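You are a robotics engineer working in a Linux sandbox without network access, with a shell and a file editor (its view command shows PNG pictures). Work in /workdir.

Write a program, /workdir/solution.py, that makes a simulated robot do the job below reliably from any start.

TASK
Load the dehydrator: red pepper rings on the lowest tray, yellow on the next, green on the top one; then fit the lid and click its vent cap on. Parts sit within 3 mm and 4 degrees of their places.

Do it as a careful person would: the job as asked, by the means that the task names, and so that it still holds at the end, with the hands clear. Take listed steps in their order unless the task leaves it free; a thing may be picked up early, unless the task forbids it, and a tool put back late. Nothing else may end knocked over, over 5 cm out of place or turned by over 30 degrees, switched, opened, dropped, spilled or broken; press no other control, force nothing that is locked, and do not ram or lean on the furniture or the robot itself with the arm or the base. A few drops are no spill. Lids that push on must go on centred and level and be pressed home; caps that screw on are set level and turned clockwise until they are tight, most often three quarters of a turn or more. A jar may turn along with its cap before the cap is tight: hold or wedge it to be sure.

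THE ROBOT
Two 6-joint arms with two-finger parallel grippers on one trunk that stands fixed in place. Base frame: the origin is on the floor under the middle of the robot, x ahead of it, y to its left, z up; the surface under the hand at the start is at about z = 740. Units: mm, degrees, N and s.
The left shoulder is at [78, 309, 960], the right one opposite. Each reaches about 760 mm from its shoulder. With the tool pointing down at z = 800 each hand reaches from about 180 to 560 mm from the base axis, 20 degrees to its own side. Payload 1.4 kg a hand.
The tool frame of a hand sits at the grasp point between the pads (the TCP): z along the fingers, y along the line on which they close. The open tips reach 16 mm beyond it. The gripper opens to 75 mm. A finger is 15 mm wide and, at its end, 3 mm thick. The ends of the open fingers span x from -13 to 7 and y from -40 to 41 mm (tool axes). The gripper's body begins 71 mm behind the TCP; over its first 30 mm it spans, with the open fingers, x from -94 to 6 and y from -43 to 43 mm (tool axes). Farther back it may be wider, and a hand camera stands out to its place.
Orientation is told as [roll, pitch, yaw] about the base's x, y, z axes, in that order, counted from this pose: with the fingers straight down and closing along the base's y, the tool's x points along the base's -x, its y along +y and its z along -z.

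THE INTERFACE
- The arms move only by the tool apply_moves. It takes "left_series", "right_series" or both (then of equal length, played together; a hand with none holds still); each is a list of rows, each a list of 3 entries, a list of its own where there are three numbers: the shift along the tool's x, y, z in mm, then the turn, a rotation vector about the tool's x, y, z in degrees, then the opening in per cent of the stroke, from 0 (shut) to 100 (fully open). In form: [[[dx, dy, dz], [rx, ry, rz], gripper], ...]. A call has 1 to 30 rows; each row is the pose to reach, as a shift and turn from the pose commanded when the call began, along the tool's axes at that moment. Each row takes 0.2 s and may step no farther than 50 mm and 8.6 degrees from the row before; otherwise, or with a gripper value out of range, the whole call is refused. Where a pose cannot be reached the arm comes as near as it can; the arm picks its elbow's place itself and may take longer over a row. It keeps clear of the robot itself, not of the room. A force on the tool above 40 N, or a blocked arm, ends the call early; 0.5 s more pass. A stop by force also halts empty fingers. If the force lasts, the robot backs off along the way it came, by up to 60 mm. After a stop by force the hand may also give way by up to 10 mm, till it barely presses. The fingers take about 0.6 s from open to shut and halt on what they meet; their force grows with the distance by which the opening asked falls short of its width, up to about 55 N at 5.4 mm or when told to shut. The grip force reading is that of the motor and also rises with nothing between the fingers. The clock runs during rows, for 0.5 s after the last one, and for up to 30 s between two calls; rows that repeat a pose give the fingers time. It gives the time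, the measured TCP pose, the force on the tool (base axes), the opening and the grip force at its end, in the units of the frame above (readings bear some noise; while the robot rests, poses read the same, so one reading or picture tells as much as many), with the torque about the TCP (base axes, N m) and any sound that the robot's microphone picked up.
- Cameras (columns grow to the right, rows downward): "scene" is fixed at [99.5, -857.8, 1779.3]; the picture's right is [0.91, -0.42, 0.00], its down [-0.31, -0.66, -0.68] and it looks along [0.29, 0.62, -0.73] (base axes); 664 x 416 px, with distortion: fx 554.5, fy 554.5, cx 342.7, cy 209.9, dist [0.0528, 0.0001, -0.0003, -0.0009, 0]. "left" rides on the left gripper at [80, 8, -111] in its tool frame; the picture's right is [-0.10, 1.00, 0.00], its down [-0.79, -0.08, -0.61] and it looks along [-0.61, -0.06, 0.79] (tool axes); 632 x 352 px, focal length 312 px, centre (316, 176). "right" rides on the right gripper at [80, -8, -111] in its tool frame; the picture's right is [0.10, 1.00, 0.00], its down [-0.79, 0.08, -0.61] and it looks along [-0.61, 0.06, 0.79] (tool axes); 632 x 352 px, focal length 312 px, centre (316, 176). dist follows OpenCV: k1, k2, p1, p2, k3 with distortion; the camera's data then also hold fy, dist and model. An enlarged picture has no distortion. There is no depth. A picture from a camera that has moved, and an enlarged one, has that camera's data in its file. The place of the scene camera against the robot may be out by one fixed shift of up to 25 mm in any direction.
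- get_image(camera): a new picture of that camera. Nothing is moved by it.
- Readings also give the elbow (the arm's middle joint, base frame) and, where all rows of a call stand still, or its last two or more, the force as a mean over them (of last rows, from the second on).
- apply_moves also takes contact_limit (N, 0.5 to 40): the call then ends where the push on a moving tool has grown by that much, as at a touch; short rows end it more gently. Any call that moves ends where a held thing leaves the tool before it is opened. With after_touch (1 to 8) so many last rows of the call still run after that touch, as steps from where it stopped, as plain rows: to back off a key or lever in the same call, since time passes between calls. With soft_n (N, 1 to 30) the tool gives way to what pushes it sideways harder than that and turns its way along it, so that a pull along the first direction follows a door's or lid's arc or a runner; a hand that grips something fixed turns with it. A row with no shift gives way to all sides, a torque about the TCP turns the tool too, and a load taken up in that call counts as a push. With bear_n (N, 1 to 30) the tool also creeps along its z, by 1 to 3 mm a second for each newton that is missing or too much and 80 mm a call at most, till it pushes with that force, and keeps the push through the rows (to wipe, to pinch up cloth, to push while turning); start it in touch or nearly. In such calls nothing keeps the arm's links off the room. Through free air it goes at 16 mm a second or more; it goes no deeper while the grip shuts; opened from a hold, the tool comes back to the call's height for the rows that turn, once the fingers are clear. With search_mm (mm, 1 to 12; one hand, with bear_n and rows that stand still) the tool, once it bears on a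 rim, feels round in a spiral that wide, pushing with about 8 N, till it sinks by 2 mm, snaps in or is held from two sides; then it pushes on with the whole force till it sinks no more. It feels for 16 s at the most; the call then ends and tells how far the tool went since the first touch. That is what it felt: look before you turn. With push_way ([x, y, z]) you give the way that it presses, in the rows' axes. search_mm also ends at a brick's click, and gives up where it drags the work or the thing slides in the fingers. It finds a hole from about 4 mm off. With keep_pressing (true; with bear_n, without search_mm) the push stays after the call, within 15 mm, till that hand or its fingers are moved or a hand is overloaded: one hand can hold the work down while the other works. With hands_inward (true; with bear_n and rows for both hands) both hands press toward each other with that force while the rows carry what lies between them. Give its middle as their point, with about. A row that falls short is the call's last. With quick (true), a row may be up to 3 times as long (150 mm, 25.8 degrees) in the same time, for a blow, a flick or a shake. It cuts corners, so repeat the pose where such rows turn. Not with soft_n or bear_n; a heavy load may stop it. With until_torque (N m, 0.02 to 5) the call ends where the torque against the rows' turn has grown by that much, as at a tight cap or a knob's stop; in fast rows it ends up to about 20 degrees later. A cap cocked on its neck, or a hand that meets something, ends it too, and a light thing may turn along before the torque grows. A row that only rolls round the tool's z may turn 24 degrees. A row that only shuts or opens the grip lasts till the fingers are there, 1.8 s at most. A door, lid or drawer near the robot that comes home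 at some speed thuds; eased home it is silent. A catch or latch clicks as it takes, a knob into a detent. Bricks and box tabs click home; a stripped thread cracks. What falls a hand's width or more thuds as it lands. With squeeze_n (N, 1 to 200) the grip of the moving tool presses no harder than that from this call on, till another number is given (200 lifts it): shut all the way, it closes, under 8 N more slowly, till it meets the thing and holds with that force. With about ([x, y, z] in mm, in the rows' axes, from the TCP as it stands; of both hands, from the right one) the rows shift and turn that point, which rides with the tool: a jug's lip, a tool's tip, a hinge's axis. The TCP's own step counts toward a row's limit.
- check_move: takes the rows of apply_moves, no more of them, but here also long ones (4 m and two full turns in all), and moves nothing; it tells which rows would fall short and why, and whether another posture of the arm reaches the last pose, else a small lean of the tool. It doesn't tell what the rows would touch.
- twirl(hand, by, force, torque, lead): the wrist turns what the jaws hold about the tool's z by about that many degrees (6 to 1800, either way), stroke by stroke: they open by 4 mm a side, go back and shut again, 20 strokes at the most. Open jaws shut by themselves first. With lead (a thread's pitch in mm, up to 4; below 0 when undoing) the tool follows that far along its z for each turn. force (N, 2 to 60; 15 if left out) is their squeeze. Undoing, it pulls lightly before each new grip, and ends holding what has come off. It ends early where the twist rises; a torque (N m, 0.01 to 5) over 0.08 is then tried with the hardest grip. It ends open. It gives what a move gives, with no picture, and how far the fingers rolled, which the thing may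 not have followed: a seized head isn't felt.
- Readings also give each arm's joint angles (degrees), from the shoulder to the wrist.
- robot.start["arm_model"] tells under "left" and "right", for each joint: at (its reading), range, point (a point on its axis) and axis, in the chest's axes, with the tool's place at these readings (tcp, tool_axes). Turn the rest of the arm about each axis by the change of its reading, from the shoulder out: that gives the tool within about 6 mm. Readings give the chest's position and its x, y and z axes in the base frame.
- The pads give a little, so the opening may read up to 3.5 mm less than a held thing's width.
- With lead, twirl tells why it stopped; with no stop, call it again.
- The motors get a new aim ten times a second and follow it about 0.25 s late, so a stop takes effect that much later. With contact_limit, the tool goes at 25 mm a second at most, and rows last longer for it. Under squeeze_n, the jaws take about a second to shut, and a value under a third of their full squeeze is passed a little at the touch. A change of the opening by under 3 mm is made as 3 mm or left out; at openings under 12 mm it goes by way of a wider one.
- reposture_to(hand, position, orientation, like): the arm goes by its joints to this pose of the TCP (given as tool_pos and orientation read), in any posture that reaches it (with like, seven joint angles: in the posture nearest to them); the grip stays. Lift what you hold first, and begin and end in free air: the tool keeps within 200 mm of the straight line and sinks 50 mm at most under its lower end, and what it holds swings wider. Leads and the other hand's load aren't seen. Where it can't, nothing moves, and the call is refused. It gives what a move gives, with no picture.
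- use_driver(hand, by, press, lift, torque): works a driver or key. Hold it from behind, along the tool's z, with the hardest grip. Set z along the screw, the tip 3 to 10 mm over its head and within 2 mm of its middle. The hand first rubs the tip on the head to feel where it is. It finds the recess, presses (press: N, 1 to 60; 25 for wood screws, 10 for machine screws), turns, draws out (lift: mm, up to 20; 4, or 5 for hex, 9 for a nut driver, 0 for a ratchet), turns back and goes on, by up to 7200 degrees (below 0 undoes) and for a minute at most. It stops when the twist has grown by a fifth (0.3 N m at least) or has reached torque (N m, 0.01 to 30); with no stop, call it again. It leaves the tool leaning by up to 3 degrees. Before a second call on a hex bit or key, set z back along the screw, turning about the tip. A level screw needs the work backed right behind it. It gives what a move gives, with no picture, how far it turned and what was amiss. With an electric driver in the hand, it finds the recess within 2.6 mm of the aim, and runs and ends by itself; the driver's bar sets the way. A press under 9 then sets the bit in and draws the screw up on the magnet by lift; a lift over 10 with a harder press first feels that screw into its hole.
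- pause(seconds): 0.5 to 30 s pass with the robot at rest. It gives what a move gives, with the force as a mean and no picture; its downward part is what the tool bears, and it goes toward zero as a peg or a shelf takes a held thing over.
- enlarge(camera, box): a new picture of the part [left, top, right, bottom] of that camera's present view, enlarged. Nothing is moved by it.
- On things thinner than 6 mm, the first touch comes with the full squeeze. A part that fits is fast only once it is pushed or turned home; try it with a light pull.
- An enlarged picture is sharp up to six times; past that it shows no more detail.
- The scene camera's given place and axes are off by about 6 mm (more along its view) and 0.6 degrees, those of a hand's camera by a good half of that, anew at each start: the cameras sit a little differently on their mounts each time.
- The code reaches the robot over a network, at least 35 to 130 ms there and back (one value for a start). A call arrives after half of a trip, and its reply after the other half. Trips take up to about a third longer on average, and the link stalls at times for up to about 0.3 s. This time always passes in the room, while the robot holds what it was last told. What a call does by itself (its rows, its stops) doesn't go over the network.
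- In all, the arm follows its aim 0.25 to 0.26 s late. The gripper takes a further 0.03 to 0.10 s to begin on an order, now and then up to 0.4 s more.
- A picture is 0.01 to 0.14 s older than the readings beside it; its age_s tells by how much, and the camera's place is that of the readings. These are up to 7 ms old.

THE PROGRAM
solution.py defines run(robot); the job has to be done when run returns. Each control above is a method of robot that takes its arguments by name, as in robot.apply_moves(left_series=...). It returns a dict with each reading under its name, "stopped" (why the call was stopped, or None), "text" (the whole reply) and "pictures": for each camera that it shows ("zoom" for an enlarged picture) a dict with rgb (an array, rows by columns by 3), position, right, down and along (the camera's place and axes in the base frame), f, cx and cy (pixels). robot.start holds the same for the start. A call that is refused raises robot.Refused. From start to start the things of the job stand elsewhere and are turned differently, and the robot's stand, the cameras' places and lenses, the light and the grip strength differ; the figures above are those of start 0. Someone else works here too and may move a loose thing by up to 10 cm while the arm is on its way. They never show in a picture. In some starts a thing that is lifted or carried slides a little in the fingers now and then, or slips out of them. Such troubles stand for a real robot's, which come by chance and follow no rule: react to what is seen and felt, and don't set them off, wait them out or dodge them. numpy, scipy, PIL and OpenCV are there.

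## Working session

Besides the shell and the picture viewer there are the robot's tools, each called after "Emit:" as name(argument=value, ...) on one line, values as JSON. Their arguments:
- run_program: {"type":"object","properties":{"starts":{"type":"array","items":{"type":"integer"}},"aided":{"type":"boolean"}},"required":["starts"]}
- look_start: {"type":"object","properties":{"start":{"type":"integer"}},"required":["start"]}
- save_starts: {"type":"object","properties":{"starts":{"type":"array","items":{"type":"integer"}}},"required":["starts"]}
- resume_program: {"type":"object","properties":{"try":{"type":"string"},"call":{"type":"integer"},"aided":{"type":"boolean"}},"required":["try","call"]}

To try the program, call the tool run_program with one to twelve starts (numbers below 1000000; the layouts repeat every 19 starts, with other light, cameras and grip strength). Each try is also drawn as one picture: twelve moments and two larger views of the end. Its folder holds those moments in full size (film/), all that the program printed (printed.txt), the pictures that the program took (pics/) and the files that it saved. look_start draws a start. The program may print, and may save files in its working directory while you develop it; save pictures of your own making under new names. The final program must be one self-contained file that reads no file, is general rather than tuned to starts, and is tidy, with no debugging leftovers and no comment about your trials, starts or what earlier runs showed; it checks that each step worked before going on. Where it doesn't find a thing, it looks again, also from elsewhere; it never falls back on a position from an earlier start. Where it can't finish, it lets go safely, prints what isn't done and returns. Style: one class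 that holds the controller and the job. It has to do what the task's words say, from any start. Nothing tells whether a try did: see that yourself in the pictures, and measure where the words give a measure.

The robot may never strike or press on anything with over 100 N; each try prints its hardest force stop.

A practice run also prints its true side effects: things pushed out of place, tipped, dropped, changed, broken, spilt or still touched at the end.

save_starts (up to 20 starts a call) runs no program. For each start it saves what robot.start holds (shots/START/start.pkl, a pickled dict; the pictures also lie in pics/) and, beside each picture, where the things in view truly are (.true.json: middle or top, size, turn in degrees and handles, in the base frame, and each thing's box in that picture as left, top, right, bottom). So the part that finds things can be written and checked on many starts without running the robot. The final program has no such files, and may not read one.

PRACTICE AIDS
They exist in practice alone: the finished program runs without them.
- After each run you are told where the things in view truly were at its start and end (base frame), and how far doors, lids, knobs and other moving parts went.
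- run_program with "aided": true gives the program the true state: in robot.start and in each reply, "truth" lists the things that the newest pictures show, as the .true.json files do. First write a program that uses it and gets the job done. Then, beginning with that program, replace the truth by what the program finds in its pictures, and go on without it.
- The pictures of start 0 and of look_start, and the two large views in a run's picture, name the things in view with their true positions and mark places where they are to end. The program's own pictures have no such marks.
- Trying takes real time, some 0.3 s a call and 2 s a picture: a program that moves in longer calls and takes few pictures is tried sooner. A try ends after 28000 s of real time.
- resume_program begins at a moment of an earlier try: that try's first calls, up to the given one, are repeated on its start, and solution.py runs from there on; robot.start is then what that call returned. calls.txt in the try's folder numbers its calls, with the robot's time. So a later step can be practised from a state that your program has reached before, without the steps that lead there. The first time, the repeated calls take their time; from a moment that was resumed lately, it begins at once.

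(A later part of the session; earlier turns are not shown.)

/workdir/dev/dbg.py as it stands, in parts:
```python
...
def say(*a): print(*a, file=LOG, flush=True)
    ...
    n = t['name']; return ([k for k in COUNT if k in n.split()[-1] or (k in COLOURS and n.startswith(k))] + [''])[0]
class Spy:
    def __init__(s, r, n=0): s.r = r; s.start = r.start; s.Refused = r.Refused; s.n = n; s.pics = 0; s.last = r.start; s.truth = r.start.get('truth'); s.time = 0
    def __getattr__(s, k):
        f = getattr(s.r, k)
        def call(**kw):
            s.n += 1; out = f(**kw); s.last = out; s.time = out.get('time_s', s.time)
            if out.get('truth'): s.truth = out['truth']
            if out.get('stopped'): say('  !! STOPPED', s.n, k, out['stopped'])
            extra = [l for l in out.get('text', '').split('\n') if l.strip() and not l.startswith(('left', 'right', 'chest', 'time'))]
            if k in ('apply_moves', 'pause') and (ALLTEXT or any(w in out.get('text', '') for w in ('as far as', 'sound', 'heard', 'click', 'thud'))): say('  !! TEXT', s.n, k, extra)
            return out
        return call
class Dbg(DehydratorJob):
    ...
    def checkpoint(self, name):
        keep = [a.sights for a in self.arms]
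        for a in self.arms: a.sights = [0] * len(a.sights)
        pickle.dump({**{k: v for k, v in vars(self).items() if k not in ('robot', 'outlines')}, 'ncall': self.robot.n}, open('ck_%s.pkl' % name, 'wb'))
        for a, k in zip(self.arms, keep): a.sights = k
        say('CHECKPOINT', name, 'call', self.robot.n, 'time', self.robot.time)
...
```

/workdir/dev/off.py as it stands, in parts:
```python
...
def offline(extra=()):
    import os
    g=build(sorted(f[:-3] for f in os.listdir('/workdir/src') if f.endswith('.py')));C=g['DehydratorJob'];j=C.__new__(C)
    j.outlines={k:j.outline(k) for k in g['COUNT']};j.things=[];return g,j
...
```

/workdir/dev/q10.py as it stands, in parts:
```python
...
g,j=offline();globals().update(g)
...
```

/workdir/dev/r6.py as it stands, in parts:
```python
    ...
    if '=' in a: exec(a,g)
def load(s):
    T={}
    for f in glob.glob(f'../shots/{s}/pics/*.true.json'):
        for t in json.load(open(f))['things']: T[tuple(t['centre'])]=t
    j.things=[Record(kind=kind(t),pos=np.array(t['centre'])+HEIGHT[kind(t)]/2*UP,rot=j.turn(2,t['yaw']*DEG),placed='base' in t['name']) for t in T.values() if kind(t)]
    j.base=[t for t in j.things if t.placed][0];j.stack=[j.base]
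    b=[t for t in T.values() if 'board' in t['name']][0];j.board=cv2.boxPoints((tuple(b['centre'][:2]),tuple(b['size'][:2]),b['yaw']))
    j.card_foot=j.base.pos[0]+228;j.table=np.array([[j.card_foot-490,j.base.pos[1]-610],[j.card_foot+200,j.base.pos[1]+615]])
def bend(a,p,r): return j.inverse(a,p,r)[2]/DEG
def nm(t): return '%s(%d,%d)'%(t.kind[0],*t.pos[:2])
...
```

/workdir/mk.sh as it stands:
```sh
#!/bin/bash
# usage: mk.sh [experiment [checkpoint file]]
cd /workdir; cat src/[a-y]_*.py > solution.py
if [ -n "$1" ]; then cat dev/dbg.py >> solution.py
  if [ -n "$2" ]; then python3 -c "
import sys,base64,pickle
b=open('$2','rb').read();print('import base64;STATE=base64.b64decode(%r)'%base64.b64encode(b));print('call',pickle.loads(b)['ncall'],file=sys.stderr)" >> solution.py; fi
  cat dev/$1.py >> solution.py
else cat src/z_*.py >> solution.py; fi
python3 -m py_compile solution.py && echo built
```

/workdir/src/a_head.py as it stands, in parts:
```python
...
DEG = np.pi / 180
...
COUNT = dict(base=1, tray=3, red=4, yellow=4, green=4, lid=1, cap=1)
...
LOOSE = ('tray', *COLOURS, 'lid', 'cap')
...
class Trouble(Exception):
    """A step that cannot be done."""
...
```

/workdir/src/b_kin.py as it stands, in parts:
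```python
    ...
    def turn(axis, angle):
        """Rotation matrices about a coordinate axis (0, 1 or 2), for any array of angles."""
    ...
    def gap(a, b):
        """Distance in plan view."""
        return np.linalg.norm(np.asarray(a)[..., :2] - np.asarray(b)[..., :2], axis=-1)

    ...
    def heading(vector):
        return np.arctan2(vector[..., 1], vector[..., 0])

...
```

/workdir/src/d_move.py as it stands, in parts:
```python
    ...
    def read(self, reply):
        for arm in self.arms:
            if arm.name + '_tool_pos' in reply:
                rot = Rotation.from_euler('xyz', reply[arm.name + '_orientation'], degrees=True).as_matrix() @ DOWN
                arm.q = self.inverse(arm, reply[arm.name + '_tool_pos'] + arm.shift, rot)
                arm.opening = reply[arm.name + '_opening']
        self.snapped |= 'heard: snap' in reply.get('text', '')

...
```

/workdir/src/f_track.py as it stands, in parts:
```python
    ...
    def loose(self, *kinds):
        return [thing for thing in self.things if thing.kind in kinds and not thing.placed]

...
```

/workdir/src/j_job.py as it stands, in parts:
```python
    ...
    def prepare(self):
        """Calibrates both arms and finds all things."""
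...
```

View /workdir/dev/lay.png

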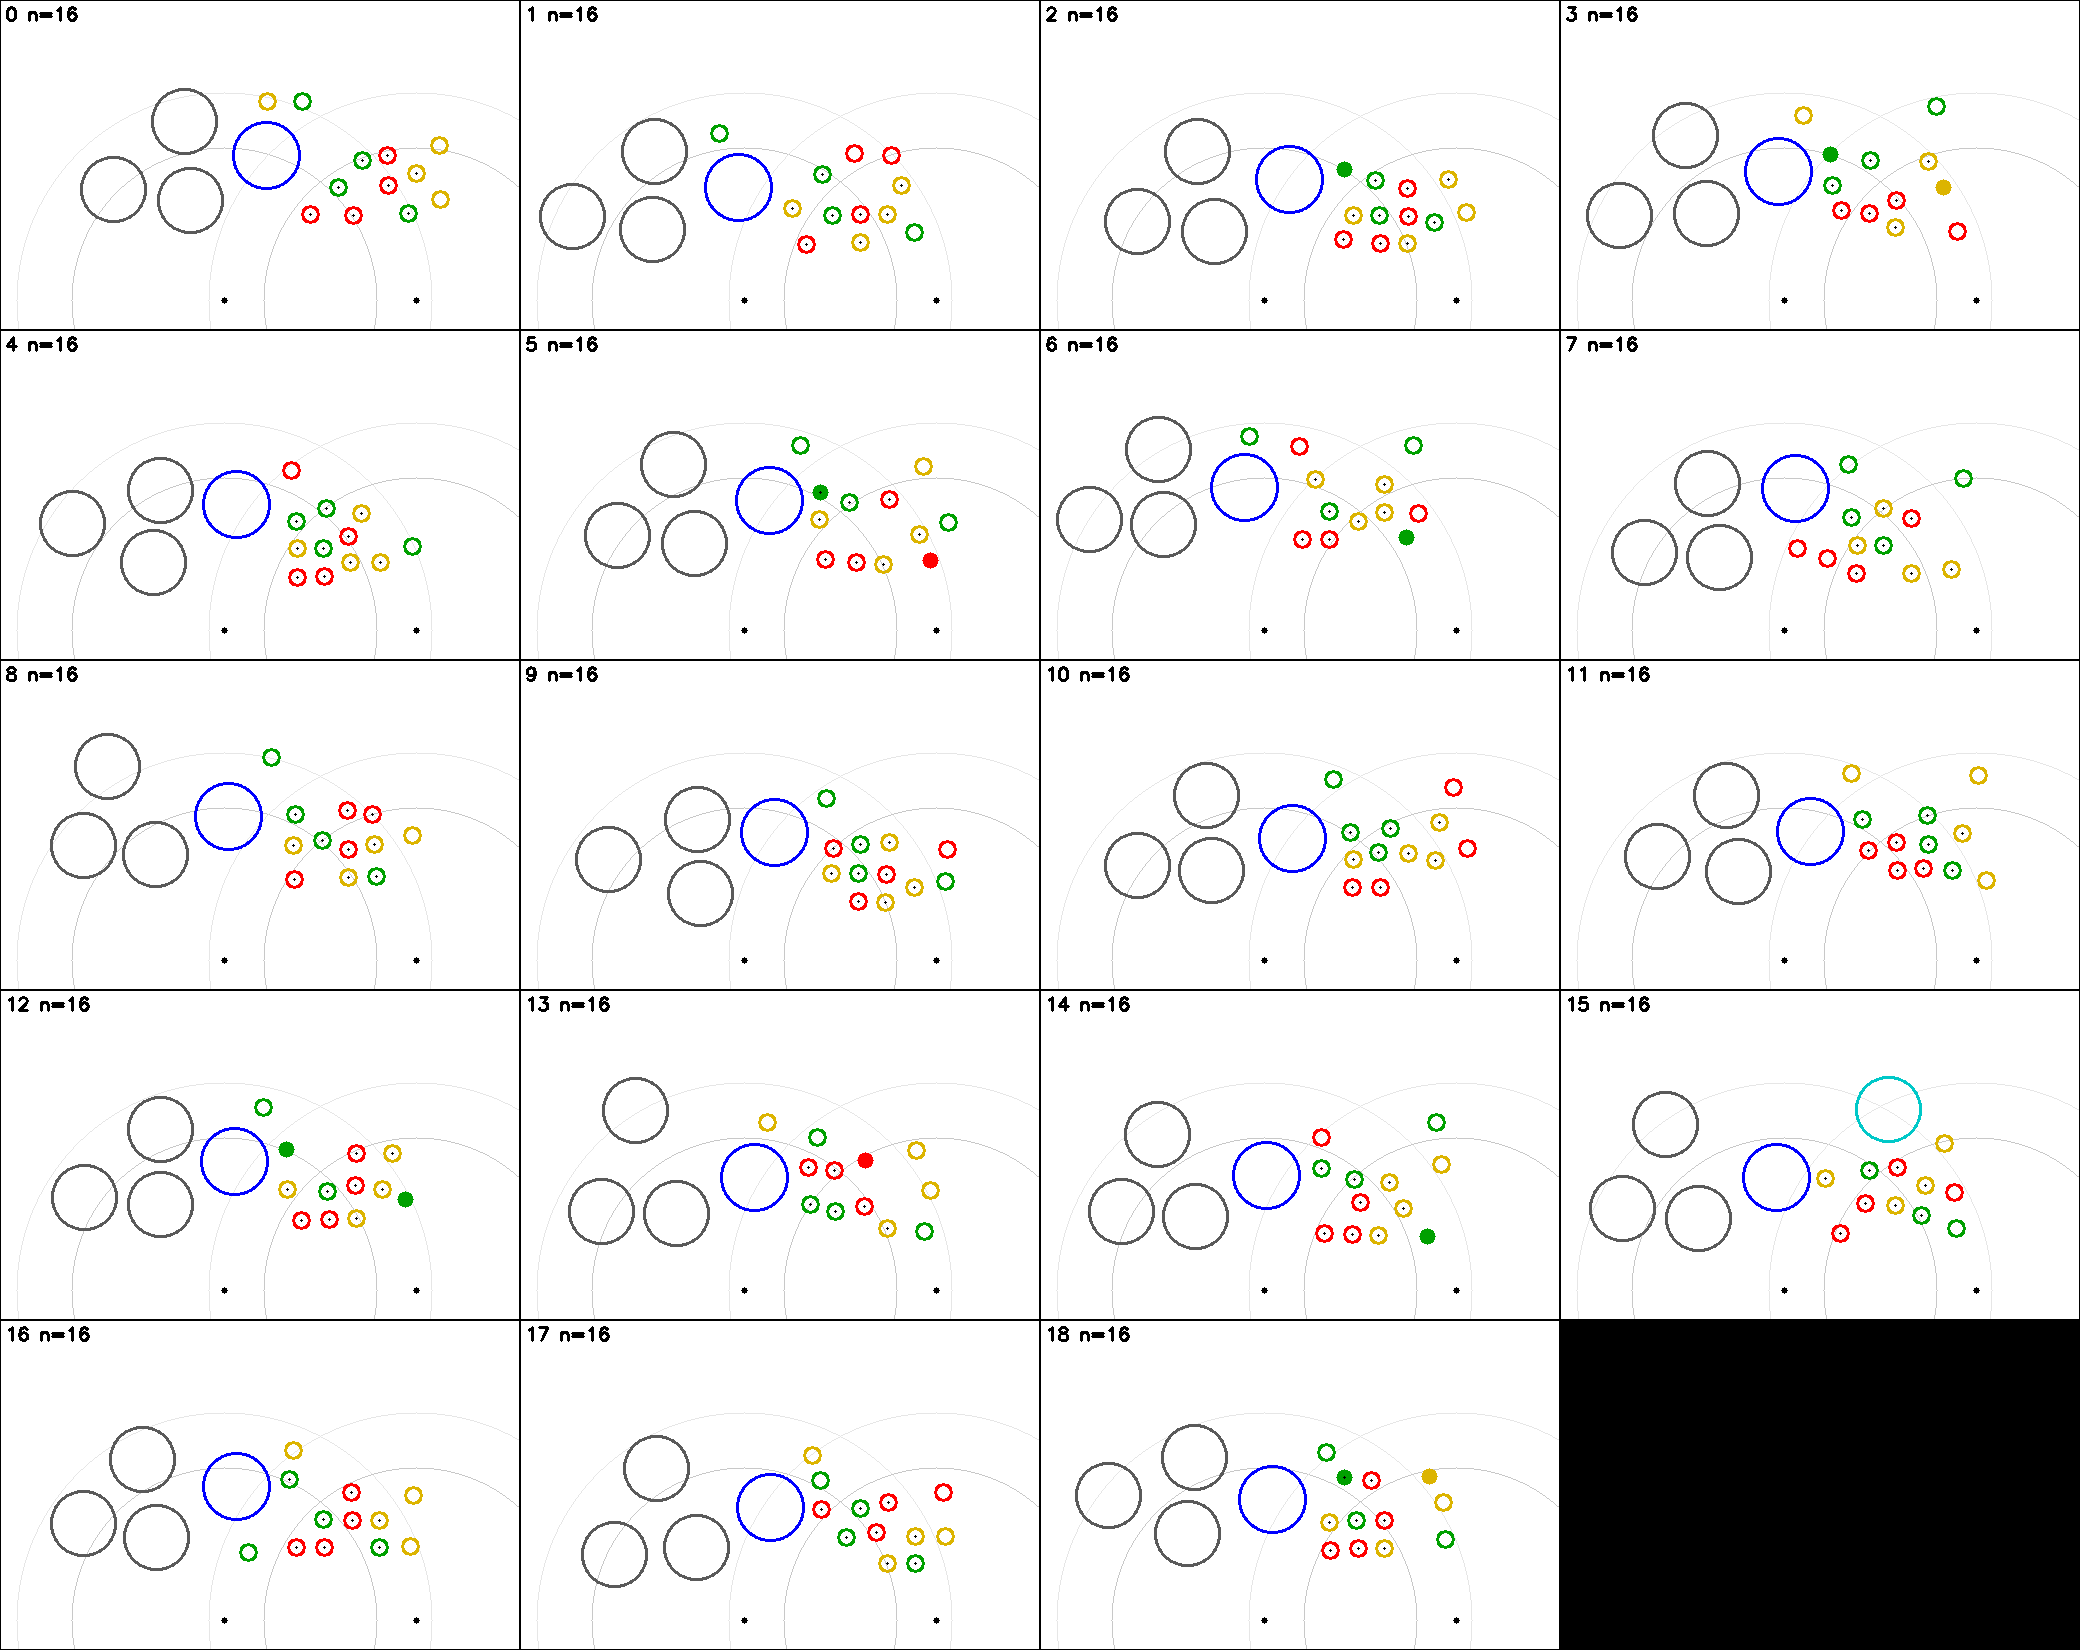

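```bash
cd /workdir && python3 - <<'E'
s=open('dev/dbg.py').read()
s=s.replace("""            if out.get('stopped'): say(""","""            if s.n > s.limit: raise Trouble('call limit')
            for a in ('left', 'right'):
                F = np.linalg.norm(out.get(a + '_wrist_force', 0))
                if F > 22 and k == 'apply_moves' and a + '_series' in kw: say('    force', s.n, a, np.array(out[a + '_wrist_force']), 'joints', out.get(a + '_joint angles'))
            if out.get('stopped'): say(""")
s=s.replace("class Spy:\n","class Spy:\n    limit = 1350\n")
s=s.replace("if l.strip() and not l.startswith(('left', 'right', 'chest', 'time'))]","if l.strip() and not l.startswith(('left_', 'right_', 'chest', 'time', 'head pan'))]")
s=s.replace("if s.n > s.limit: raise Trouble('call limit')","if s.n == s.limit: raise Trouble('call limit')")
open('dev/dbg.py','w').write(s)
E
cat > dev/prep.py <<'E'
def run(robot):
    x = Dbg(robot); x.prepare(); x.checkpoint('prep'); say('END', x.robot.n, x.robot.time, time.process_time())
    print({k: len(x.loose(k)) for k in LOOSE if len(x.loose(k)) != COUNT[k]}, 'turn %.1f' % (x.heading(x.base.rot[:, 0]) / DEG))
E
./mk.sh prep
```

```text
built
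```

Emit:
run_program(starts=[0,3,5,6,7,8,9,10,11,12,13,15], aided=true)

```text
start 0: the program ran to its end; ended at 286 s after 113 calls; force stops 0; side effects: none; picture: runs/026_start0/film.png
truly, at the start (base frame, mm): dehydrator base middle [513.0, 168.0, 771.0], turned -90.0 degrees; drying tray middle [374.0, 406.0, 757.0], turned -4.0 degrees; red pepper ring middle [420.0, -213.0, 758.0], turned 95.0 degrees; red pepper ring middle [327.0, -104.0, 758.0], turned 25.0 degrees; red pepper ring middle [515.0, -211.0, 758.0], turned -164.0 degrees; red pepper ring middle [331.0, 30.0, 758.0], turned -35.0 degrees; drying tray middle [408.0, 646.0, 757.0], turned 7.0 degrees; yellow pepper ring middle [684.0, 164.0, 748.0], turned 42.0 degrees; yellow pepper ring middle [459.0, -300.0, 758.0], turned -155.0 degrees; yellow pepper ring middle [376.0, -375.0, 748.0], turned -81.0 degrees; yellow pepper ring middle [546.0, -372.0, 748.0], turned -77.0 degrees; drying tray middle [619.0, 422.0, 757.0], turned 5.0 degrees; green pepper ring middle [683.0, 56.0, 748.0], turned -60.0 degrees; green pepper ring middle [333.0, -275.0, 758.0], turned 35.0 degrees; green pepper ring middle [413.0, -58.0, 758.0], turned 1.0 degrees; green pepper ring middle [500.0, -133.0, 758.0], turned 165.0 degrees
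truly, at the end (base frame, mm): dehydrator base middle [513.0, 168.0, 771.0], turned -90.0 degrees; drying tray middle [374.0, 406.0, 757.0], turned -4.0 degrees; red pepper ring middle [420.0, -213.0, 758.0], turned 95.0 degrees; red pepper ring middle [327.0, -104.0, 758.0], turned 25.0 degrees; red pepper ring middle [515.0, -211.0, 758.0], turned -164.0 degrees; drying tray middle [408.0, 646.0, 757.0], turned 7.0 degrees; yellow pepper ring middle [684.0, 164.0, 748.0], turned 42.0 degrees; yellow pepper ring middle [459.0, -300.0, 758.0], turned -155.0 degrees; yellow pepper ring middle [376.0, -375.0, 748.0], turned -81.0 degrees; yellow pepper ring middle [546.0, -372.0, 748.0], turned -77.0 degrees; drying tray middle [619.0, 422.0, 757.0], turned 5.0 degrees; green pepper ring middle [683.0, 56.0, 748.0], turned -60.0 degrees; green pepper ring middle [333.0, -275.0, 758.0], turned 35.0 degrees; green pepper ring middle [413.0, -58.0, 758.0], turned 1.0 degrees; dehydrator lid middle [744.0, -228.0, 759.0], turned -40.0 degrees; vent cap middle [315.0, 195.0, 749.0], turned -120.0 degrees
{} turn -179.5

start 3: the program ran to its end; ended at 168 s after 74 calls; force stops 0; side effects: none; picture: runs/026_start3/film.png
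truly, at the start (base frame, mm): dehydrator base middle [463.0, 318.0, 771.0], turned -90.0 degrees; drying tray middle [333.0, 542.0, 757.0], turned 2.0 degrees; red pepper ring middle [375.0, -50.0, 758.0], turned 10.0 degrees; red pepper ring middle [334.0, 32.0, 758.0], turned -80.0 degrees; red pepper ring middle [278.0, -242.0, 748.0], turned -157.0 degrees; red pepper ring middle [341.0, 121.0, 758.0], turned -136.0 degrees; drying tray middle [327.0, 813.0, 757.0], turned 87.0 degrees; yellow pepper ring middle [640.0, 239.0, 748.0], turned -147.0 degrees; yellow pepper ring middle [414.0, -199.0, 755.0], turned -148.0 degrees; yellow pepper ring middle [288.0, -48.0, 758.0], turned 36.0 degrees; yellow pepper ring middle [494.0, -150.0, 758.0], turned -175.0 degrees; drying tray middle [576.0, 608.0, 757.0], turned 12.0 degrees; green pepper ring middle [498.0, 31.0, 758.0], turned -98.0 degrees; green pepper ring middle [666.0, -178.0, 748.0], turned 41.0 degrees; green pepper ring middle [518.0, 154.0, 755.0], turned -107.0 degrees; green pepper ring middle [420.0, 150.0, 758.0], turned 99.0 degrees
truly, at the end (base frame, mm): dehydrator base middle [463.0, 318.0, 771.0], turned -90.0 degrees; drying tray middle [333.0, 542.0, 757.0], turned 2.0 degrees; red pepper ring middle [375.0, -50.0, 758.0], turned 10.0 degrees; red pepper ring middle [334.0, 32.0, 758.0], turned -80.0 degrees; red pepper ring middle [341.0, 121.0, 758.0], turned -136.0 degrees; drying tray middle [327.0, 813.0, 757.0], turned 87.0 degrees; yellow pepper ring middle [640.0, 239.0, 748.0], turned -147.0 degrees; yellow pepper ring middle [414.0, -199.0, 755.0], turned -148.0 degrees; yellow pepper ring middle [288.0, -48.0, 758.0], turned 36.0 degrees; yellow pepper ring middle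 [494.0, -150.0, 758.0], turned -175.0 degrees; drying tray middle [576.0, 608.0, 757.0], turned 12.0 degrees; green pepper ring middle [498.0, 31.0, 758.0], turned -98.0 degrees; green pepper ring middle [666.0, -178.0, 748.0], turned 41.0 degrees; green pepper ring middle [518.0, 154.0, 755.0], turned -107.0 degrees; green pepper ring middle [420.0, 150.0, 758.0], turned 99.0 degrees; dehydrator lid middle [643.0, -7.0, 759.0], turned 0.0 degrees
{} turn 180.0

start 5: the program ran to its end; ended at 165 s after 74 calls; force stops 0; side effects: none; picture: runs/026_start5/film.png
truly, at the start (base frame, mm): dehydrator base middle [467.0, 219.0, 771.0], turned -93.0 degrees; drying tray middle [334.0, 455.0, 757.0], turned 5.0 degrees; red pepper ring middle [279.0, -282.0, 755.0], turned -66.0 degrees; red pepper ring middle [272.0, -52.0, 758.0], turned 20.0 degrees; red pepper ring middle [470.0, -156.0, 758.0], turned -73.0 degrees; red pepper ring middle [284.0, 46.0, 758.0], turned -119.0 degrees; drying tray middle [358.0, 696.0, 757.0], turned 7.0 degrees; yellow pepper ring middle [408.0, 65.0, 758.0], turned 174.0 degrees; yellow pepper ring middle [575.0, -262.0, 748.0], turned -175.0 degrees; yellow pepper ring middle [267.0, -136.0, 758.0], turned 33.0 degrees; yellow pepper ring middle [360.0, -247.0, 758.0], turned -104.0 degrees; drying tray middle [580.0, 519.0, 757.0], turned 4.0 degrees; green pepper ring middle [638.0, 124.0, 748.0], turned -126.0 degrees; green pepper ring middle [398.0, -340.0, 748.0], turned -98.0 degrees; green pepper ring middle [491.0, 61.0, 756.0], turned 110.0 degrees; green pepper ring middle [462.0, -30.0, 758.0], turned -166.0 degrees
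truly, at the end (base frame, mm): dehydrator base middle [467.0, 219.0, 771.0], turned -93.0 degrees; drying tray middle [334.0, 455.0, 757.0], turned 5.0 degrees; red pepper ring middle [279.0, -282.0, 755.0], turned -66.0 degrees; red pepper ring middle [272.0, -52.0, 758.0], turned 20.0 degrees; red pepper ring middle [470.0, -156.0, 758.0], turned -73.0 degrees; red pepper ring middle [284.0, 46.0, 758.0], turned -119.0 degrees; drying tray middle [358.0, 696.0, 757.0], turned 7.0 degrees; yellow pepper ring middle [408.0, 65.0, 758.0], turned 174.0 degrees; yellow pepper ring middle [575.0, -262.0, 748.0], turned -175.0 degrees; yellow pepper ring middle [267.0, -136.0, 758.0], turned 33.0 degrees; yellow pepper ring middle [360.0, -247.0, 758.0], turned -104.0 degrees; drying tray middle [580.0, 519.0, 757.0], turned 4.0 degrees; green pepper ring middle [638.0, 124.0, 748.0], turned -126.0 degrees; green pepper ring middle [398.0, -340.0, 748.0], turned -98.0 degrees; green pepper ring middle [491.0, 61.0, 756.0], turned 110.0 degrees; green pepper ring middle [462.0, -30.0, 758.0], turned -166.0 degrees
{} turn 178.0

start 6: the program ran to its end; ended at 237 s after 96 calls; force stops 0; side effects: none; picture: runs/026_start6/film.png
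truly, at the start (base frame, mm): dehydrator base middle [509.0, 362.0, 771.0], turned -89.0 degrees; drying tray middle [393.0, 613.0, 757.0], turned 0.0 degrees; red pepper ring middle [635.0, 190.0, 748.0], turned -65.0 degrees; red pepper ring middle [345.0, 95.0, 758.0], turned 23.0 degrees; red pepper ring middle [427.0, -183.0, 748.0], turned 82.0 degrees; red pepper ring middle [345.0, 181.0, 758.0], turned 53.0 degrees; drying tray middle [408.0, 846.0, 757.0], turned 7.0 degrees; yellow pepper ring middle [534.0, 138.0, 758.0], turned 65.0 degrees; yellow pepper ring middle [430.0, -77.0, 758.0], turned 25.0 degrees; yellow pepper ring middle [401.0, 4.0, 758.0], turned 98.0 degrees; yellow pepper ring middle [517.0, -78.0, 758.0], turned 40.0 degrees; drying tray middle [626.0, 630.0, 757.0], turned 14.0 degrees; green pepper ring middle [640.0, -166.0, 748.0], turned 50.0 degrees; green pepper ring middle [351.0, -144.0, 754.0], turned -12.0 degrees; green pepper ring middle [668.0, 345.0, 748.0], turned -29.0 degrees; green pepper ring middle [433.0, 96.0, 758.0], turned 64.0 degrees
truly, at the end (base frame, mm): dehydrator base middle [509.0, 362.0, 771.0], turned -89.0 degrees; drying tray middle [393.0, 613.0, 757.0], turned 0.0 degrees; red pepper ring middle [635.0, 190.0, 748.0], turned -65.0 degrees; red pepper ring middle [345.0, 95.0, 758.0], turned 23.0 degrees; red pepper ring middle [427.0, -183.0, 748.0], turned 82.0 degrees; red pepper ring middle [345.0, 181.0, 758.0], turned 53.0 degrees; drying tray middle [408.0, 846.0, 757.0], turned 7.0 degrees; yellow pepper ring middle [534.0, 138.0, 758.0], turned 65.0 degrees; yellow pepper ring middle [430.0, -77.0, 758.0], turned 25.0 degrees; yellow pepper ring middle [401.0, 4.0, 758.0],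 turned 98.0 degrees; yellow pepper ring middle [517.0, -78.0, 758.0], turned 40.0 degrees; drying tray middle [626.0, 630.0, 757.0], turned 14.0 degrees; green pepper ring middle [640.0, -166.0, 748.0], turned 50.0 degrees; green pepper ring middle [351.0, -144.0, 754.0], turned -12.0 degrees; green pepper ring middle [668.0, 345.0, 748.0], turned -29.0 degrees; green pepper ring middle [433.0, 96.0, 758.0], turned 64.0 degrees
{} turn -179.0

start 7: the program ran to its end; ended at 176 s after 74 calls; force stops 0; side effects: none; picture: runs/026_start7/film.png
truly, at the start (base frame, mm): dehydrator base middle [505.0, 263.0, 771.0], turned -89.0 degrees; drying tray middle [289.0, 501.0, 757.0], turned 1.0 degrees; red pepper ring middle [286.0, 164.0, 748.0], turned 140.0 degrees; red pepper ring middle [317.0, 258.0, 748.0], turned -51.0 degrees; red pepper ring middle [411.0, -99.0, 758.0], turned 73.0 degrees; red pepper ring middle [239.0, 72.0, 758.0], turned 53.0 degrees; drying tray middle [305.0, 735.0, 757.0], turned 9.0 degrees; yellow pepper ring middle [326.0, 71.0, 758.0], turned 82.0 degrees; yellow pepper ring middle [252.0, -223.0, 758.0], turned 170.0 degrees; yellow pepper ring middle [238.0, -98.0, 758.0], turned 36.0 degrees; yellow pepper ring middle [443.0, -10.0, 758.0], turned -77.0 degrees; drying tray middle [520.0, 538.0, 757.0], turned 5.0 degrees; green pepper ring middle [580.0, 98.0, 748.0], turned 159.0 degrees; green pepper ring middle [537.0, -260.0, 748.0], turned 138.0 degrees; green pepper ring middle [413.0, 90.0, 758.0], turned 3.0 degrees; green pepper ring middle [328.0, -12.0, 758.0], turned 65.0 degrees
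truly, at the end (base frame, mm): dehydrator base middle [505.0, 263.0, 771.0], turned -89.0 degrees; drying tray middle [289.0, 501.0, 757.0], turned 1.0 degrees; red pepper ring middle [317.0, 258.0, 748.0], turned -51.0 degrees; red pepper ring middle [411.0, -99.0, 758.0], turned 73.0 degrees; red pepper ring middle [239.0, 72.0, 758.0], turned 53.0 degrees; drying tray middle [305.0, 735.0, 757.0], turned 9.0 degrees; yellow pepper ring middle [326.0, 71.0, 758.0], turned 82.0 degrees; yellow pepper ring middle [252.0, -223.0, 758.0], turned 170.0 degrees; yellow pepper ring middle [238.0, -98.0, 758.0], turned 36.0 degrees; yellow pepper ring middle [443.0, -10.0, 758.0], turned -77.0 degrees; drying tray middle [520.0, 538.0, 757.0], turned 5.0 degrees; green pepper ring middle [580.0, 98.0, 748.0], turned 159.0 degrees; green pepper ring middle [537.0, -260.0, 748.0], turned 138.0 degrees; green pepper ring middle [413.0, 90.0, 758.0], turned 3.0 degrees; green pepper ring middle [328.0, -12.0, 758.0], turned 65.0 degrees; dehydrator lid middle [608.0, -75.0, 759.0], turned -3.0 degrees
{} turn -179.0

start 8: the program ran to its end; ended at 169 s after 74 calls; force stops 0; side effects: none; picture: runs/026_start8/film.png
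truly, at the start (base frame, mm): dehydrator base middle [511.0, 286.0, 771.0], turned -91.0 degrees; drying tray middle [393.0, 513.0, 757.0], turned 0.0 degrees; red pepper ring middle [407.0, -89.0, 758.0], turned 11.0 degrees; red pepper ring middle [517.0, -164.0, 758.0], turned -5.0 degrees; red pepper ring middle [531.0, -85.0, 758.0], turned 165.0 degrees; red pepper ring middle [315.0, 80.0, 758.0], turned 55.0 degrees; drying tray middle [419.0, 739.0, 757.0], turned 7.0 degrees; yellow pepper ring middle [419.0, 83.0, 758.0], turned 129.0 degrees; yellow pepper ring middle [451.0, -288.0, 748.0], turned 27.0 degrees; yellow pepper ring middle [320.0, -90.0, 758.0], turned 37.0 degrees; yellow pepper ring middle [422.0, -170.0, 758.0], turned 148.0 degrees; drying tray middle [666.0, 665.0, 757.0], turned -171.0 degrees; green pepper ring middle [516.0, 77.0, 758.0], turned -62.0 degrees; green pepper ring middle [323.0, -177.0, 758.0], turned 35.0 degrees; green pepper ring middle [696.0, 152.0, 748.0], turned 85.0 degrees; green pepper ring middle [435.0, -8.0, 758.0], turned -100.0 degrees
truly, at the end (base frame, mm): dehydrator base middle [511.0, 286.0, 771.0], turned -91.0 degrees; drying tray middle [393.0, 513.0, 757.0], turned 0.0 degrees; red pepper ring middle [407.0, -89.0, 758.0], turned 11.0 degrees; red pepper ring middle [517.0, -164.0, 758.0], turned -5.0 degrees; red pepper ring middle [315.0, 80.0, 758.0], turned 55.0 degrees; drying tray middle [419.0, 739.0, 757.0], turned 7.0 degrees; yellow pepper ring middle [419.0, 83.0, 758.0], turned 129.0 degrees; yellow pepper ring middle [451.0, -288.0, 748.0], turned 27.0 degrees; yellow pepper ring middle [320.0, -90.0, 758.0], turned 37.0 degrees; yellow pepper ring middle [422.0, -170.0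, 758.0], turned 148.0 degrees; drying tray middle [666.0, 665.0, 757.0], turned -171.0 degrees; green pepper ring middle [516.0, 77.0, 758.0], turned -62.0 degrees; green pepper ring middle [323.0, -177.0, 758.0], turned 35.0 degrees; green pepper ring middle [696.0, 152.0, 748.0], turned 85.0 degrees; green pepper ring middle [435.0, -8.0, 758.0], turned -100.0 degrees; dehydrator lid middle [707.0, -87.0, 759.0], turned -12.0 degrees
{} turn 178.5

start 9: the program ran to its end; ended at 172 s after 74 calls; force stops 0; side effects: none; picture: runs/026_start9/film.png
truly, at the start (base frame, mm): dehydrator base middle [460.0, 206.0, 771.0], turned 1.0 degrees; drying tray middle [271.0, 435.0, 757.0], turned 1.0 degrees; red pepper ring middle [330.0, -145.0, 758.0], turned 9.0 degrees; red pepper ring middle [244.0, -58.0, 758.0], turned 23.0 degrees; red pepper ring middle [409.0, -335.0, 748.0], turned -48.0 degrees; red pepper ring middle [410.0, 21.0, 758.0], turned -177.0 degrees; drying tray middle [376.0, 724.0, 757.0], turned -93.0 degrees; yellow pepper ring middle [332.0, 26.0, 758.0], turned 81.0 degrees; yellow pepper ring middle [289.0, -233.0, 758.0], turned -85.0 degrees; yellow pepper ring middle [242.0, -142.0, 758.0], turned 35.0 degrees; yellow pepper ring middle [429.0, -155.0, 758.0], turned 124.0 degrees; drying tray middle [503.0, 445.0, 757.0], turned 1.0 degrees; green pepper ring middle [566.0, 43.0, 748.0], turned 161.0 degrees; green pepper ring middle [308.0, -331.0, 748.0], turned 135.0 degrees; green pepper ring middle [424.0, -65.0, 758.0], turned 89.0 degrees; green pepper ring middle [333.0, -57.0, 758.0], turned 64.0 degrees
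truly, at the end (base frame, mm): dehydrator base middle [460.0, 206.0, 771.0], turned 1.0 degrees; drying tray middle [271.0, 435.0, 757.0], turned 1.0 degrees; red pepper ring middle [330.0, -145.0, 758.0], turned 9.0 degrees; red pepper ring middle [244.0, -58.0, 758.0], turned 23.0 degrees; red pepper ring middle [409.0, -335.0, 748.0], turned -48.0 degrees; red pepper ring middle [410.0, 21.0, 758.0], turned -177.0 degrees; drying tray middle [376.0, 724.0, 757.0], turned -93.0 degrees; yellow pepper ring middle [332.0, 26.0, 758.0], turned 81.0 degrees; yellow pepper ring middle [289.0, -233.0, 758.0], turned -85.0 degrees; yellow pepper ring middle [242.0, -142.0, 758.0], turned 35.0 degrees; yellow pepper ring middle [429.0, -155.0, 758.0], turned 124.0 degrees; drying tray middle [503.0, 445.0, 757.0], turned 1.0 degrees; green pepper ring middle [566.0, 43.0, 748.0], turned 161.0 degrees; green pepper ring middle [308.0, -331.0, 748.0], turned 135.0 degrees; green pepper ring middle [424.0, -65.0, 758.0], turned 89.0 degrees; green pepper ring middle [333.0, -57.0, 758.0], turned 64.0 degrees
{} turn -89.5

start 10: the program ran to its end; ended at 198 s after 90 calls; force stops 0; side effects: none; picture: runs/026_start10/film.png
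truly, at the start (base frame, mm): dehydrator base middle [441.0, 212.0, 771.0], turned -82.0 degrees; drying tray middle [343.0, 463.0, 757.0], turned 0.0 degrees; red pepper ring middle [602.0, -291.0, 748.0], turned -5.0 degrees; red pepper ring middle [289.0, -64.0, 758.0], turned 23.0 degrees; red pepper ring middle [410.0, -335.0, 748.0], turned -91.0 degrees; red pepper ring middle [289.0, 22.0, 758.0], turned 53.0 degrees; drying tray middle [358.0, 696.0, 757.0], turned 7.0 degrees; yellow pepper ring middle [376.0, 21.0, 758.0], turned 82.0 degrees; yellow pepper ring middle [375.0, -235.0, 758.0], turned 26.0 degrees; yellow pepper ring middle [394.0, -150.0, 758.0], turned 151.0 degrees; yellow pepper ring middle [491.0, -249.0, 758.0], turned 117.0 degrees; drying tray middle [576.0, 480.0, 757.0], turned 14.0 degrees; green pepper ring middle [461.0, 29.0, 758.0], turned 60.0 degrees; green pepper ring middle [475.0, -94.0, 758.0], turned -104.0 degrees; green pepper ring middle [628.0, 83.0, 748.0], turned -37.0 degrees; green pepper ring middle [398.0, -59.0, 758.0], turned 161.0 degrees
truly, at the end (base frame, mm): dehydrator base middle [441.0, 212.0, 771.0], turned -82.0 degrees; drying tray middle [343.0, 463.0, 757.0], turned 0.0 degrees; red pepper ring middle [602.0, -291.0, 748.0], turned -5.0 degrees; red pepper ring middle [289.0, -64.0, 758.0], turned 23.0 degrees; red pepper ring middle [410.0, -335.0, 748.0], turned -91.0 degrees; red pepper ring middle [289.0, 22.0, 758.0], turned 53.0 degrees; drying tray middle [358.0, 696.0, 757.0], turned 7.0 degrees; yellow pepper ring middle [376.0, 21.0, 758.0], turned 82.0 degrees; yellow pepper ring middle [375.0, -235.0, 758.0], turned 26.0 degrees; yellow pepper ring middle [394.0, -150.0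, 758.0], turned 151.0 degrees; yellow pepper ring middle [491.0, -249.0, 758.0], turned 117.0 degrees; drying tray middle [576.0, 480.0, 757.0], turned 14.0 degrees; green pepper ring middle [461.0, 29.0, 758.0], turned 60.0 degrees; green pepper ring middle [475.0, -94.0, 758.0], turned -104.0 degrees; green pepper ring middle [628.0, 83.0, 748.0], turned -37.0 degrees; green pepper ring middle [398.0, -59.0, 758.0], turned 161.0 degrees
{} turn -172.5

start 11: the program ran to its end; ended at 152 s after 73 calls; force stops 0; side effects: none; picture: runs/026_start11/film.png
truly, at the start (base frame, mm): dehydrator base middle [463.0, 218.0, 771.0], turned -90.0 degrees; drying tray middle [339.0, 442.0, 757.0], turned 0.0 degrees; red pepper ring middle [431.0, -51.0, 758.0], turned 121.0 degrees; red pepper ring middle [343.0, -55.0, 758.0], turned 23.0 degrees; red pepper ring middle [349.0, -135.0, 758.0], turned 5.0 degrees; red pepper ring middle [404.0, 35.0, 758.0], turned 63.0 degrees; drying tray middle [385.0, 694.0, 757.0], turned 4.0 degrees; yellow pepper ring middle [646.0, 88.0, 748.0], turned 100.0 degrees; yellow pepper ring middle [458.0, -258.0, 758.0], turned 75.0 degrees; yellow pepper ring middle [312.0, -334.0, 748.0], turned -123.0 degrees; yellow pepper ring middle [638.0, -307.0, 748.0], turned -179.0 degrees; drying tray middle [576.0, 480.0, 757.0], turned 14.0 degrees; green pepper ring middle [425.0, -152.0, 758.0], turned -59.0 degrees; green pepper ring middle [341.0, -226.0, 758.0], turned 32.0 degrees; green pepper ring middle [502.0, 56.0, 758.0], turned 121.0 degrees; green pepper ring middle [513.0, -148.0, 758.0], turned 51.0 degrees
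truly, at the end (base frame, mm): dehydrator base middle [463.0, 218.0, 771.0], turned -90.0 degrees; drying tray middle [339.0, 442.0, 757.0], turned 0.0 degrees; red pepper ring middle [431.0, -51.0, 758.0], turned 121.0 degrees; red pepper ring middle [343.0, -55.0, 758.0], turned 23.0 degrees; red pepper ring middle [349.0, -135.0, 758.0], turned 5.0 degrees; red pepper ring middle [404.0, 35.0, 758.0], turned 63.0 degrees; drying tray middle [385.0, 694.0, 757.0], turned 4.0 degrees; yellow pepper ring middle [646.0, 88.0, 748.0], turned 100.0 degrees; yellow pepper ring middle [458.0, -258.0, 758.0], turned 75.0 degrees; yellow pepper ring middle [312.0, -334.0, 748.0], turned -123.0 degrees; yellow pepper ring middle [638.0, -307.0, 748.0], turned -179.0 degrees; drying tray middle [576.0, 480.0, 757.0], turned 14.0 degrees; green pepper ring middle [425.0, -152.0, 758.0], turned -59.0 degrees; green pepper ring middle [341.0, -226.0, 758.0], turned 32.0 degrees; green pepper ring middle [502.0, 56.0, 758.0], turned 121.0 degrees; green pepper ring middle [513.0, -148.0, 758.0], turned 51.0 degrees
{} turn -179.5

start 12: the program ran to its end; ended at 161 s after 73 calls; force stops 0; side effects: none; picture: runs/026_start12/film.png
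truly, at the start (base frame, mm): dehydrator base middle [463.0, 268.0, 771.0], turned -90.0 degrees; drying tray middle [329.0, 498.0, 757.0], turned 0.0 degrees; red pepper ring middle [389.0, -110.0, 758.0], turned 149.0 degrees; red pepper ring middle [282.0, -29.0, 758.0], turned 26.0 degrees; red pepper ring middle [489.0, -115.0, 758.0], turned 172.0 degrees; red pepper ring middle [279.0, 57.0, 758.0], turned 56.0 degrees; drying tray middle [352.0, 735.0, 757.0], turned 5.0 degrees; yellow pepper ring middle [377.0, 102.0, 758.0], turned 91.0 degrees; yellow pepper ring middle [376.0, -196.0, 758.0], turned 28.0 degrees; yellow pepper ring middle [285.0, -113.0, 758.0], turned 38.0 degrees; yellow pepper ring middle [490.0, -227.0, 758.0], turned -79.0 degrees; drying tray middle [565.0, 499.0, 757.0], turned 4.0 degrees; green pepper ring middle [633.0, 176.0, 748.0], turned -84.0 degrees; green pepper ring middle [344.0, -268.0, 753.0], turned 151.0 degrees; green pepper ring middle [502.0, 105.0, 755.0], turned 54.0 degrees; green pepper ring middle [371.0, -23.0, 758.0], turned 67.0 degrees
truly, at the end (base frame, mm): dehydrator base middle [463.0, 268.0, 771.0], turned -90.0 degrees; drying tray middle [329.0, 498.0, 757.0], turned 0.0 degrees; red pepper ring middle [389.0, -110.0, 758.0], turned 149.0 degrees; red pepper ring middle [282.0, -29.0, 758.0], turned 26.0 degrees; red pepper ring middle [489.0, -115.0, 758.0], turned 172.0 degrees; red pepper ring middle [279.0, 57.0, 758.0], turned 56.0 degrees; drying tray middle [352.0, 735.0, 757.0], turned 5.0 degrees; yellow pepper ring middle [377.0, 102.0, 758.0], turned 91.0 degrees; yellow pepper ring middle [376.0, -196.0, 758.0], turned 28.0 degrees; yellow pepper ring middle [285.0, -113.0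, 758.0], turned 38.0 degrees; yellow pepper ring middle [490.0, -227.0, 758.0], turned -79.0 degrees; drying tray middle [565.0, 499.0, 757.0], turned 4.0 degrees; green pepper ring middle [633.0, 176.0, 748.0], turned -84.0 degrees; green pepper ring middle [344.0, -268.0, 753.0], turned 151.0 degrees; green pepper ring middle [502.0, 105.0, 755.0], turned 54.0 degrees; green pepper ring middle [371.0, -23.0, 758.0], turned 67.0 degrees
{} turn 179.0

start 13: the program ran to its end; ended at 271 s after 112 calls; force stops 0; side effects: none; picture: runs/026_start13/film.png
truly, at the start (base frame, mm): dehydrator base middle [413.0, 268.0, 771.0], turned -90.0 degrees; drying tray middle [303.0, 510.0, 757.0], turned 4.0 degrees; red pepper ring middle [322.0, -78.0, 758.0], turned 8.0 degrees; red pepper ring middle [435.0, 17.0, 758.0], turned -87.0 degrees; red pepper ring middle [466.0, -81.0, 755.0], turned -165.0 degrees; red pepper ring middle [444.0, 98.0, 758.0], turned -110.0 degrees; drying tray middle [308.0, 746.0, 757.0], turned 7.0 degrees; yellow pepper ring middle [586.0, 228.0, 748.0], turned 22.0 degrees; yellow pepper ring middle [374.0, -284.0, 748.0], turned -155.0 degrees; yellow pepper ring middle [255.0, -148.0, 758.0], turned 83.0 degrees; yellow pepper ring middle [498.0, -238.0, 748.0], turned 113.0 degrees; drying tray middle [623.0, 638.0, 757.0], turned -179.0 degrees; green pepper ring middle [540.0, 69.0, 748.0], turned 162.0 degrees; green pepper ring middle [246.0, -265.0, 748.0], turned -133.0 degrees; green pepper ring middle [329.0, 93.0, 758.0], turned -175.0 degrees; green pepper ring middle [307.0, 15.0, 758.0], turned -20.0 degrees
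truly, at the end (base frame, mm): dehydrator base middle [413.0, 268.0, 771.0], turned -90.0 degrees; drying tray middle [303.0, 510.0, 757.0], turned 4.0 degrees; red pepper ring middle [322.0, -78.0, 758.0], turned 8.0 degrees; red pepper ring middle [435.0, 17.0, 758.0], turned -87.0 degrees; red pepper ring middle [466.0, -81.0, 755.0], turned -165.0 degrees; red pepper ring middle [444.0, 98.0, 758.0], turned -110.0 degrees; drying tray middle [308.0, 746.0, 757.0], turned 7.0 degrees; yellow pepper ring middle [586.0, 228.0, 748.0], turned 22.0 degrees; yellow pepper ring middle [374.0, -284.0, 748.0], turned -155.0 degrees; yellow pepper ring middle [255.0, -148.0, 758.0], turned 83.0 degrees; yellow pepper ring middle [498.0, -238.0, 748.0], turned 113.0 degrees; drying tray middle [623.0, 638.0, 757.0], turned -179.0 degrees; green pepper ring middle [540.0, 69.0, 748.0], turned 162.0 degrees; green pepper ring middle [246.0, -265.0, 748.0], turned -133.0 degrees; green pepper ring middle [329.0, 93.0, 758.0], turned -175.0 degrees; green pepper ring middle [307.0, 15.0, 758.0], turned -20.0 degrees
{} turn -179.0

start 15: the program ran to its end; ended at 160 s after 77 calls; force stops 0; side effects: none; picture: runs/026_start15/film.png
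truly, at the start (base frame, mm): dehydrator base middle [414.0, 324.0, 771.0], turned -90.0 degrees; drying tray middle [285.0, 568.0, 757.0], turned -9.0 degrees; red pepper ring middle [367.0, -232.0, 748.0], turned 178.0 degrees; red pepper ring middle [332.0, 45.0, 758.0], turned 115.0 degrees; red pepper ring middle [445.0, -55.0, 758.0], turned -173.0 degrees; red pepper ring middle [239.0, 122.0, 758.0], turned 53.0 degrees; drying tray middle [317.0, 805.0, 757.0], turned -180.0 degrees; yellow pepper ring middle [410.0, 170.0, 758.0], turned -9.0 degrees; yellow pepper ring middle [390.0, -143.0, 758.0], turned -173.0 degrees; yellow pepper ring middle [326.0, -48.0, 758.0], turned -74.0 degrees; yellow pepper ring middle [521.0, -201.0, 748.0], turned -81.0 degrees; drying tray middle [579.0, 671.0, 757.0], turned 9.0 degrees; green pepper ring middle [435.0, 32.0, 758.0], turned 42.0 degrees; green pepper ring middle [256.0, -240.0, 748.0], turned -90.0 degrees; green pepper ring middle [294.0, -129.0, 758.0], turned 85.0 degrees; dehydrator lid middle [627.0, -26.0, 759.0], turned -10.0 degrees
truly, at the end (base frame, mm): dehydrator base middle [414.0, 324.0, 771.0], turned -90.0 degrees; drying tray middle [285.0, 568.0, 757.0], turned -9.0 degrees; red pepper ring middle [367.0, -232.0, 748.0], turned 178.0 degrees; red pepper ring middle [332.0, 45.0, 758.0], turned 115.0 degrees; red pepper ring middle [445.0, -55.0, 758.0], turned -173.0 degrees; drying tray middle [317.0, 805.0, 757.0], turned -180.0 degrees; yellow pepper ring middle [410.0, 170.0, 758.0], turned -9.0 degrees; yellow pepper ring middle [390.0, -143.0, 758.0], turned -173.0 degrees; yellow pepper ring middle [326.0, -48.0, 758.0], turned -74.0 degrees; yellow pepper ring middle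 [521.0, -201.0, 748.0], turned -81.0 degrees; drying tray middle [579.0, 671.0, 757.0], turned 9.0 degrees; green pepper ring middle [435.0, 32.0, 758.0], turned 42.0 degrees; green pepper ring middle [256.0, -240.0, 748.0], turned -90.0 degrees; green pepper ring middle [250.0, 347.0, 748.0], turned -175.0 degrees; green pepper ring middle [294.0, -129.0, 758.0], turned 85.0 degrees; dehydrator lid middle [627.0, -26.0, 759.0], turned -10.0 degrees
{} turn -179.5
```

```bash
cd /workdir; grep -H -E 'END|!!|FAIL|force' runs/026*/log.txt | cut -c1-220
```

```text
runs/026_start0/log.txt:END 113 285.6 62.199466568
runs/026_start10/log.txt:END 90 197.5 29.769190524
runs/026_start11/log.txt:END 73 151.6 21.863399271
runs/026_start12/log.txt:END 73 160.8 32.259542386
runs/026_start13/log.txt:END 112 270.7 57.040273676
runs/026_start15/log.txt:END 77 160.4 21.661646709
runs/026_start3/log.txt:END 74 168.2 43.539025965
runs/026_start5/log.txt:END 74 165.4 32.099553597
runs/026_start6/log.txt:END 96 236.8 60.516346906
runs/026_start7/log.txt:END 74 175.3 32.227269955
runs/026_start8/log.txt:END 74 168.5 28.92772259
runs/026_start9/log.txt:END 74 171.4 38.088528457
```

```bash
cd /workdir/dev && python3 - <<'E'
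s=open('r6.py').read()
a=s.index('def load(s):');b=s.index('def bend')
s=s[:a]+'''def load(s):
    f=sorted(glob.glob(f'../runs/02[5-9]_start{s}/ck_prep.pkl')+glob.glob(f'../runs/025_start{s}/ck_survey.pkl'))[-1];vars(j).update(pickle.load(open(f,'rb')))
    if 'survey' in f: j.base.rot=j.turn(2,np.pi)
'''+s[b:]
open('r6.py','w').write(s)
E
(python3 r6.py 0 1 2 3 5 6 7 > /tmp/a.txt 2>&1 &  python3 r6.py 8 9 10 11 12 13 15 > /tmp/b.txt 2>&1; wait); cat /tmp/a.txt /tmp/b.txt
```

```text
0 [501.21 174.14] DRAG:y(670,173) L11/b19/t20/r102 ->(-20,77)  relay:y(649,250) L5/b20/t25  |  relay:g(672,67) L14/b25/t50  relay:l(740,-217) R10/b21/t50 8s
1 [420.8  325.58] |  relay:l(698,-27) R10/b21/t50 5s
2 [436.03 218.24] |  relay:l(632,-192) R3/b43/t30 7s
3 [480.   312.94] |  relay:l(650,-18) R7/b40/t45 6s
5 [475.88 227.62] |  relay:g(648,136) L9/b32/t40  relay:l(652,-101) R4/b38/t35 7s
6 [519.09 360.59] DRAG:g(679,344) L12/b23/t20/r-102 ->(-20,-77)  relay:g(658,267) L7/b25/t30  |  relay:t(421,846) L7/b37/t45  relay:t(636,631) L8/b30/t45  relay:l(704,12) L14/b23/t55 7s
7 [513.5  266.55] |  relay:l(617,-74) R4/b32/t30 6s
8 [507.54 285.85] |  relay:t(662,666) L14/b23/t55  relay:g(693,151) L10/b30/t45  relay:l(701,-90) R9/b32/t50 7s
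9 [474.02 200.9 ] |  relay:l(653,-199) R4/b32/t30 6s
10 [460.67 211.89] |  relay:g(643,76) L9/b35/t40  relay:l(656,-112) R5/b34/t35 7s
11 [452.66 224.63] |  relay:l(732,-125) R11/b27/t55 7s
12 [460.04 261.51] |  relay:l(684,-79) R9/b34/t50 6s
13 [419.76 276.56] |  relay:t(625,651) L8/b30/t45  !!!g(671,418) inf  relay:l(684,-141) R6/b31/t40 10s
15 [420.27 329.57] |  relay:t(582,679) L6/b30/t40  relay:l(635,-24) R6/b38/t40 7s
```

```bash
cd /workdir/dev && cat > r7.py <<'E'
# compare surveyed things with the truth, and find the view that made each ghost
from off import *
g,j=offline();globals().update(g)
for d in sorted(glob.glob('/workdir/runs/%s_start*'%sys.argv[1])):
    fs=sorted(glob.glob(d+'/v*.pkl'));T={}
    st=pickle.load(open(d+'/ck_survey.pkl','rb'))
    for f in fs[:60]:
        p=pickle.load(open(f,'rb'))
        if p['call']<=st['ncall']:
            for t in p['truth'] or []: T[t['name'],tuple(t['centre'])]=t
    T=[t for t in T.values() if 'board' not in t['name']];o=[]
    for t in st['things']:
        if all(j.gap(t.pos,u['centre'])>35 for u in T):
            k=next(f for f in fs if any(j.gap(x.pos,t.pos)<5 for x in pickle.load(open(f,'rb'))['things']))
            o.append('ghost %s %s m%.2f before %s'%(t.kind,t.pos.round(),t.match,k[-8:]))
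    o+=['missing %s %s'%(u['name'],u['centre']) for u in T if all(j.gap(t.pos,u['centre'])>35 for t in st['things'])]
    print(d[-7:],st['ncall'],len(T),o)
E
python3 r7.py 026
```

```text
_start0 103 16 ['ghost lid [ 740. -217.  776.] m0.73 before v031.pkl', 'ghost cap [302. 198. 757.] m0.81 before v031.pkl']
start10 81 17 ['ghost cap [298. 210. 756.] m1.00 before v036.pkl']
start11 64 16 ['ghost lid [ 733. -125.  776.] m0.89 before v031.pkl', 'ghost cap [274. 131. 756.] m0.99 before v031.pkl']
start12 64 16 ['ghost lid [685. -79. 774.] m0.79 before v031.pkl', 'ghost cap [281. 272. 757.] m0.99 before v031.pkl']
start13 100 19 ['ghost green [671. 419. 756.] m0.52 before v044.pkl', 'missing green pepper ring [246.0, -265.0, 748.0]', 'missing leaflet [737.0, 235.0, 873.0]']
start15 66 17 ['ghost cap [267. 253. 758.] m0.98 before v031.pkl']
_start3 65 17 ['ghost cap [269. 282. 758.] m0.96 before v031.pkl']
_start5 65 17 ['ghost cap [256. 280. 758.] m0.90 before v031.pkl']
_start6 87 18 []
_start7 65 16 ['ghost lid [617. -74. 773.] m0.72 before v031.pkl', 'ghost cap [312. 352. 756.] m0.99 before v031.pkl']
_start8 65 16 ['ghost lid [702. -90. 776.] m0.80 before v031.pkl', 'ghost cap [333. 267. 755.] m0.97 before v031.pkl']
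_start9 65 17 ['ghost cap [282. 131. 755.] m1.00 before v031.pkl']
```

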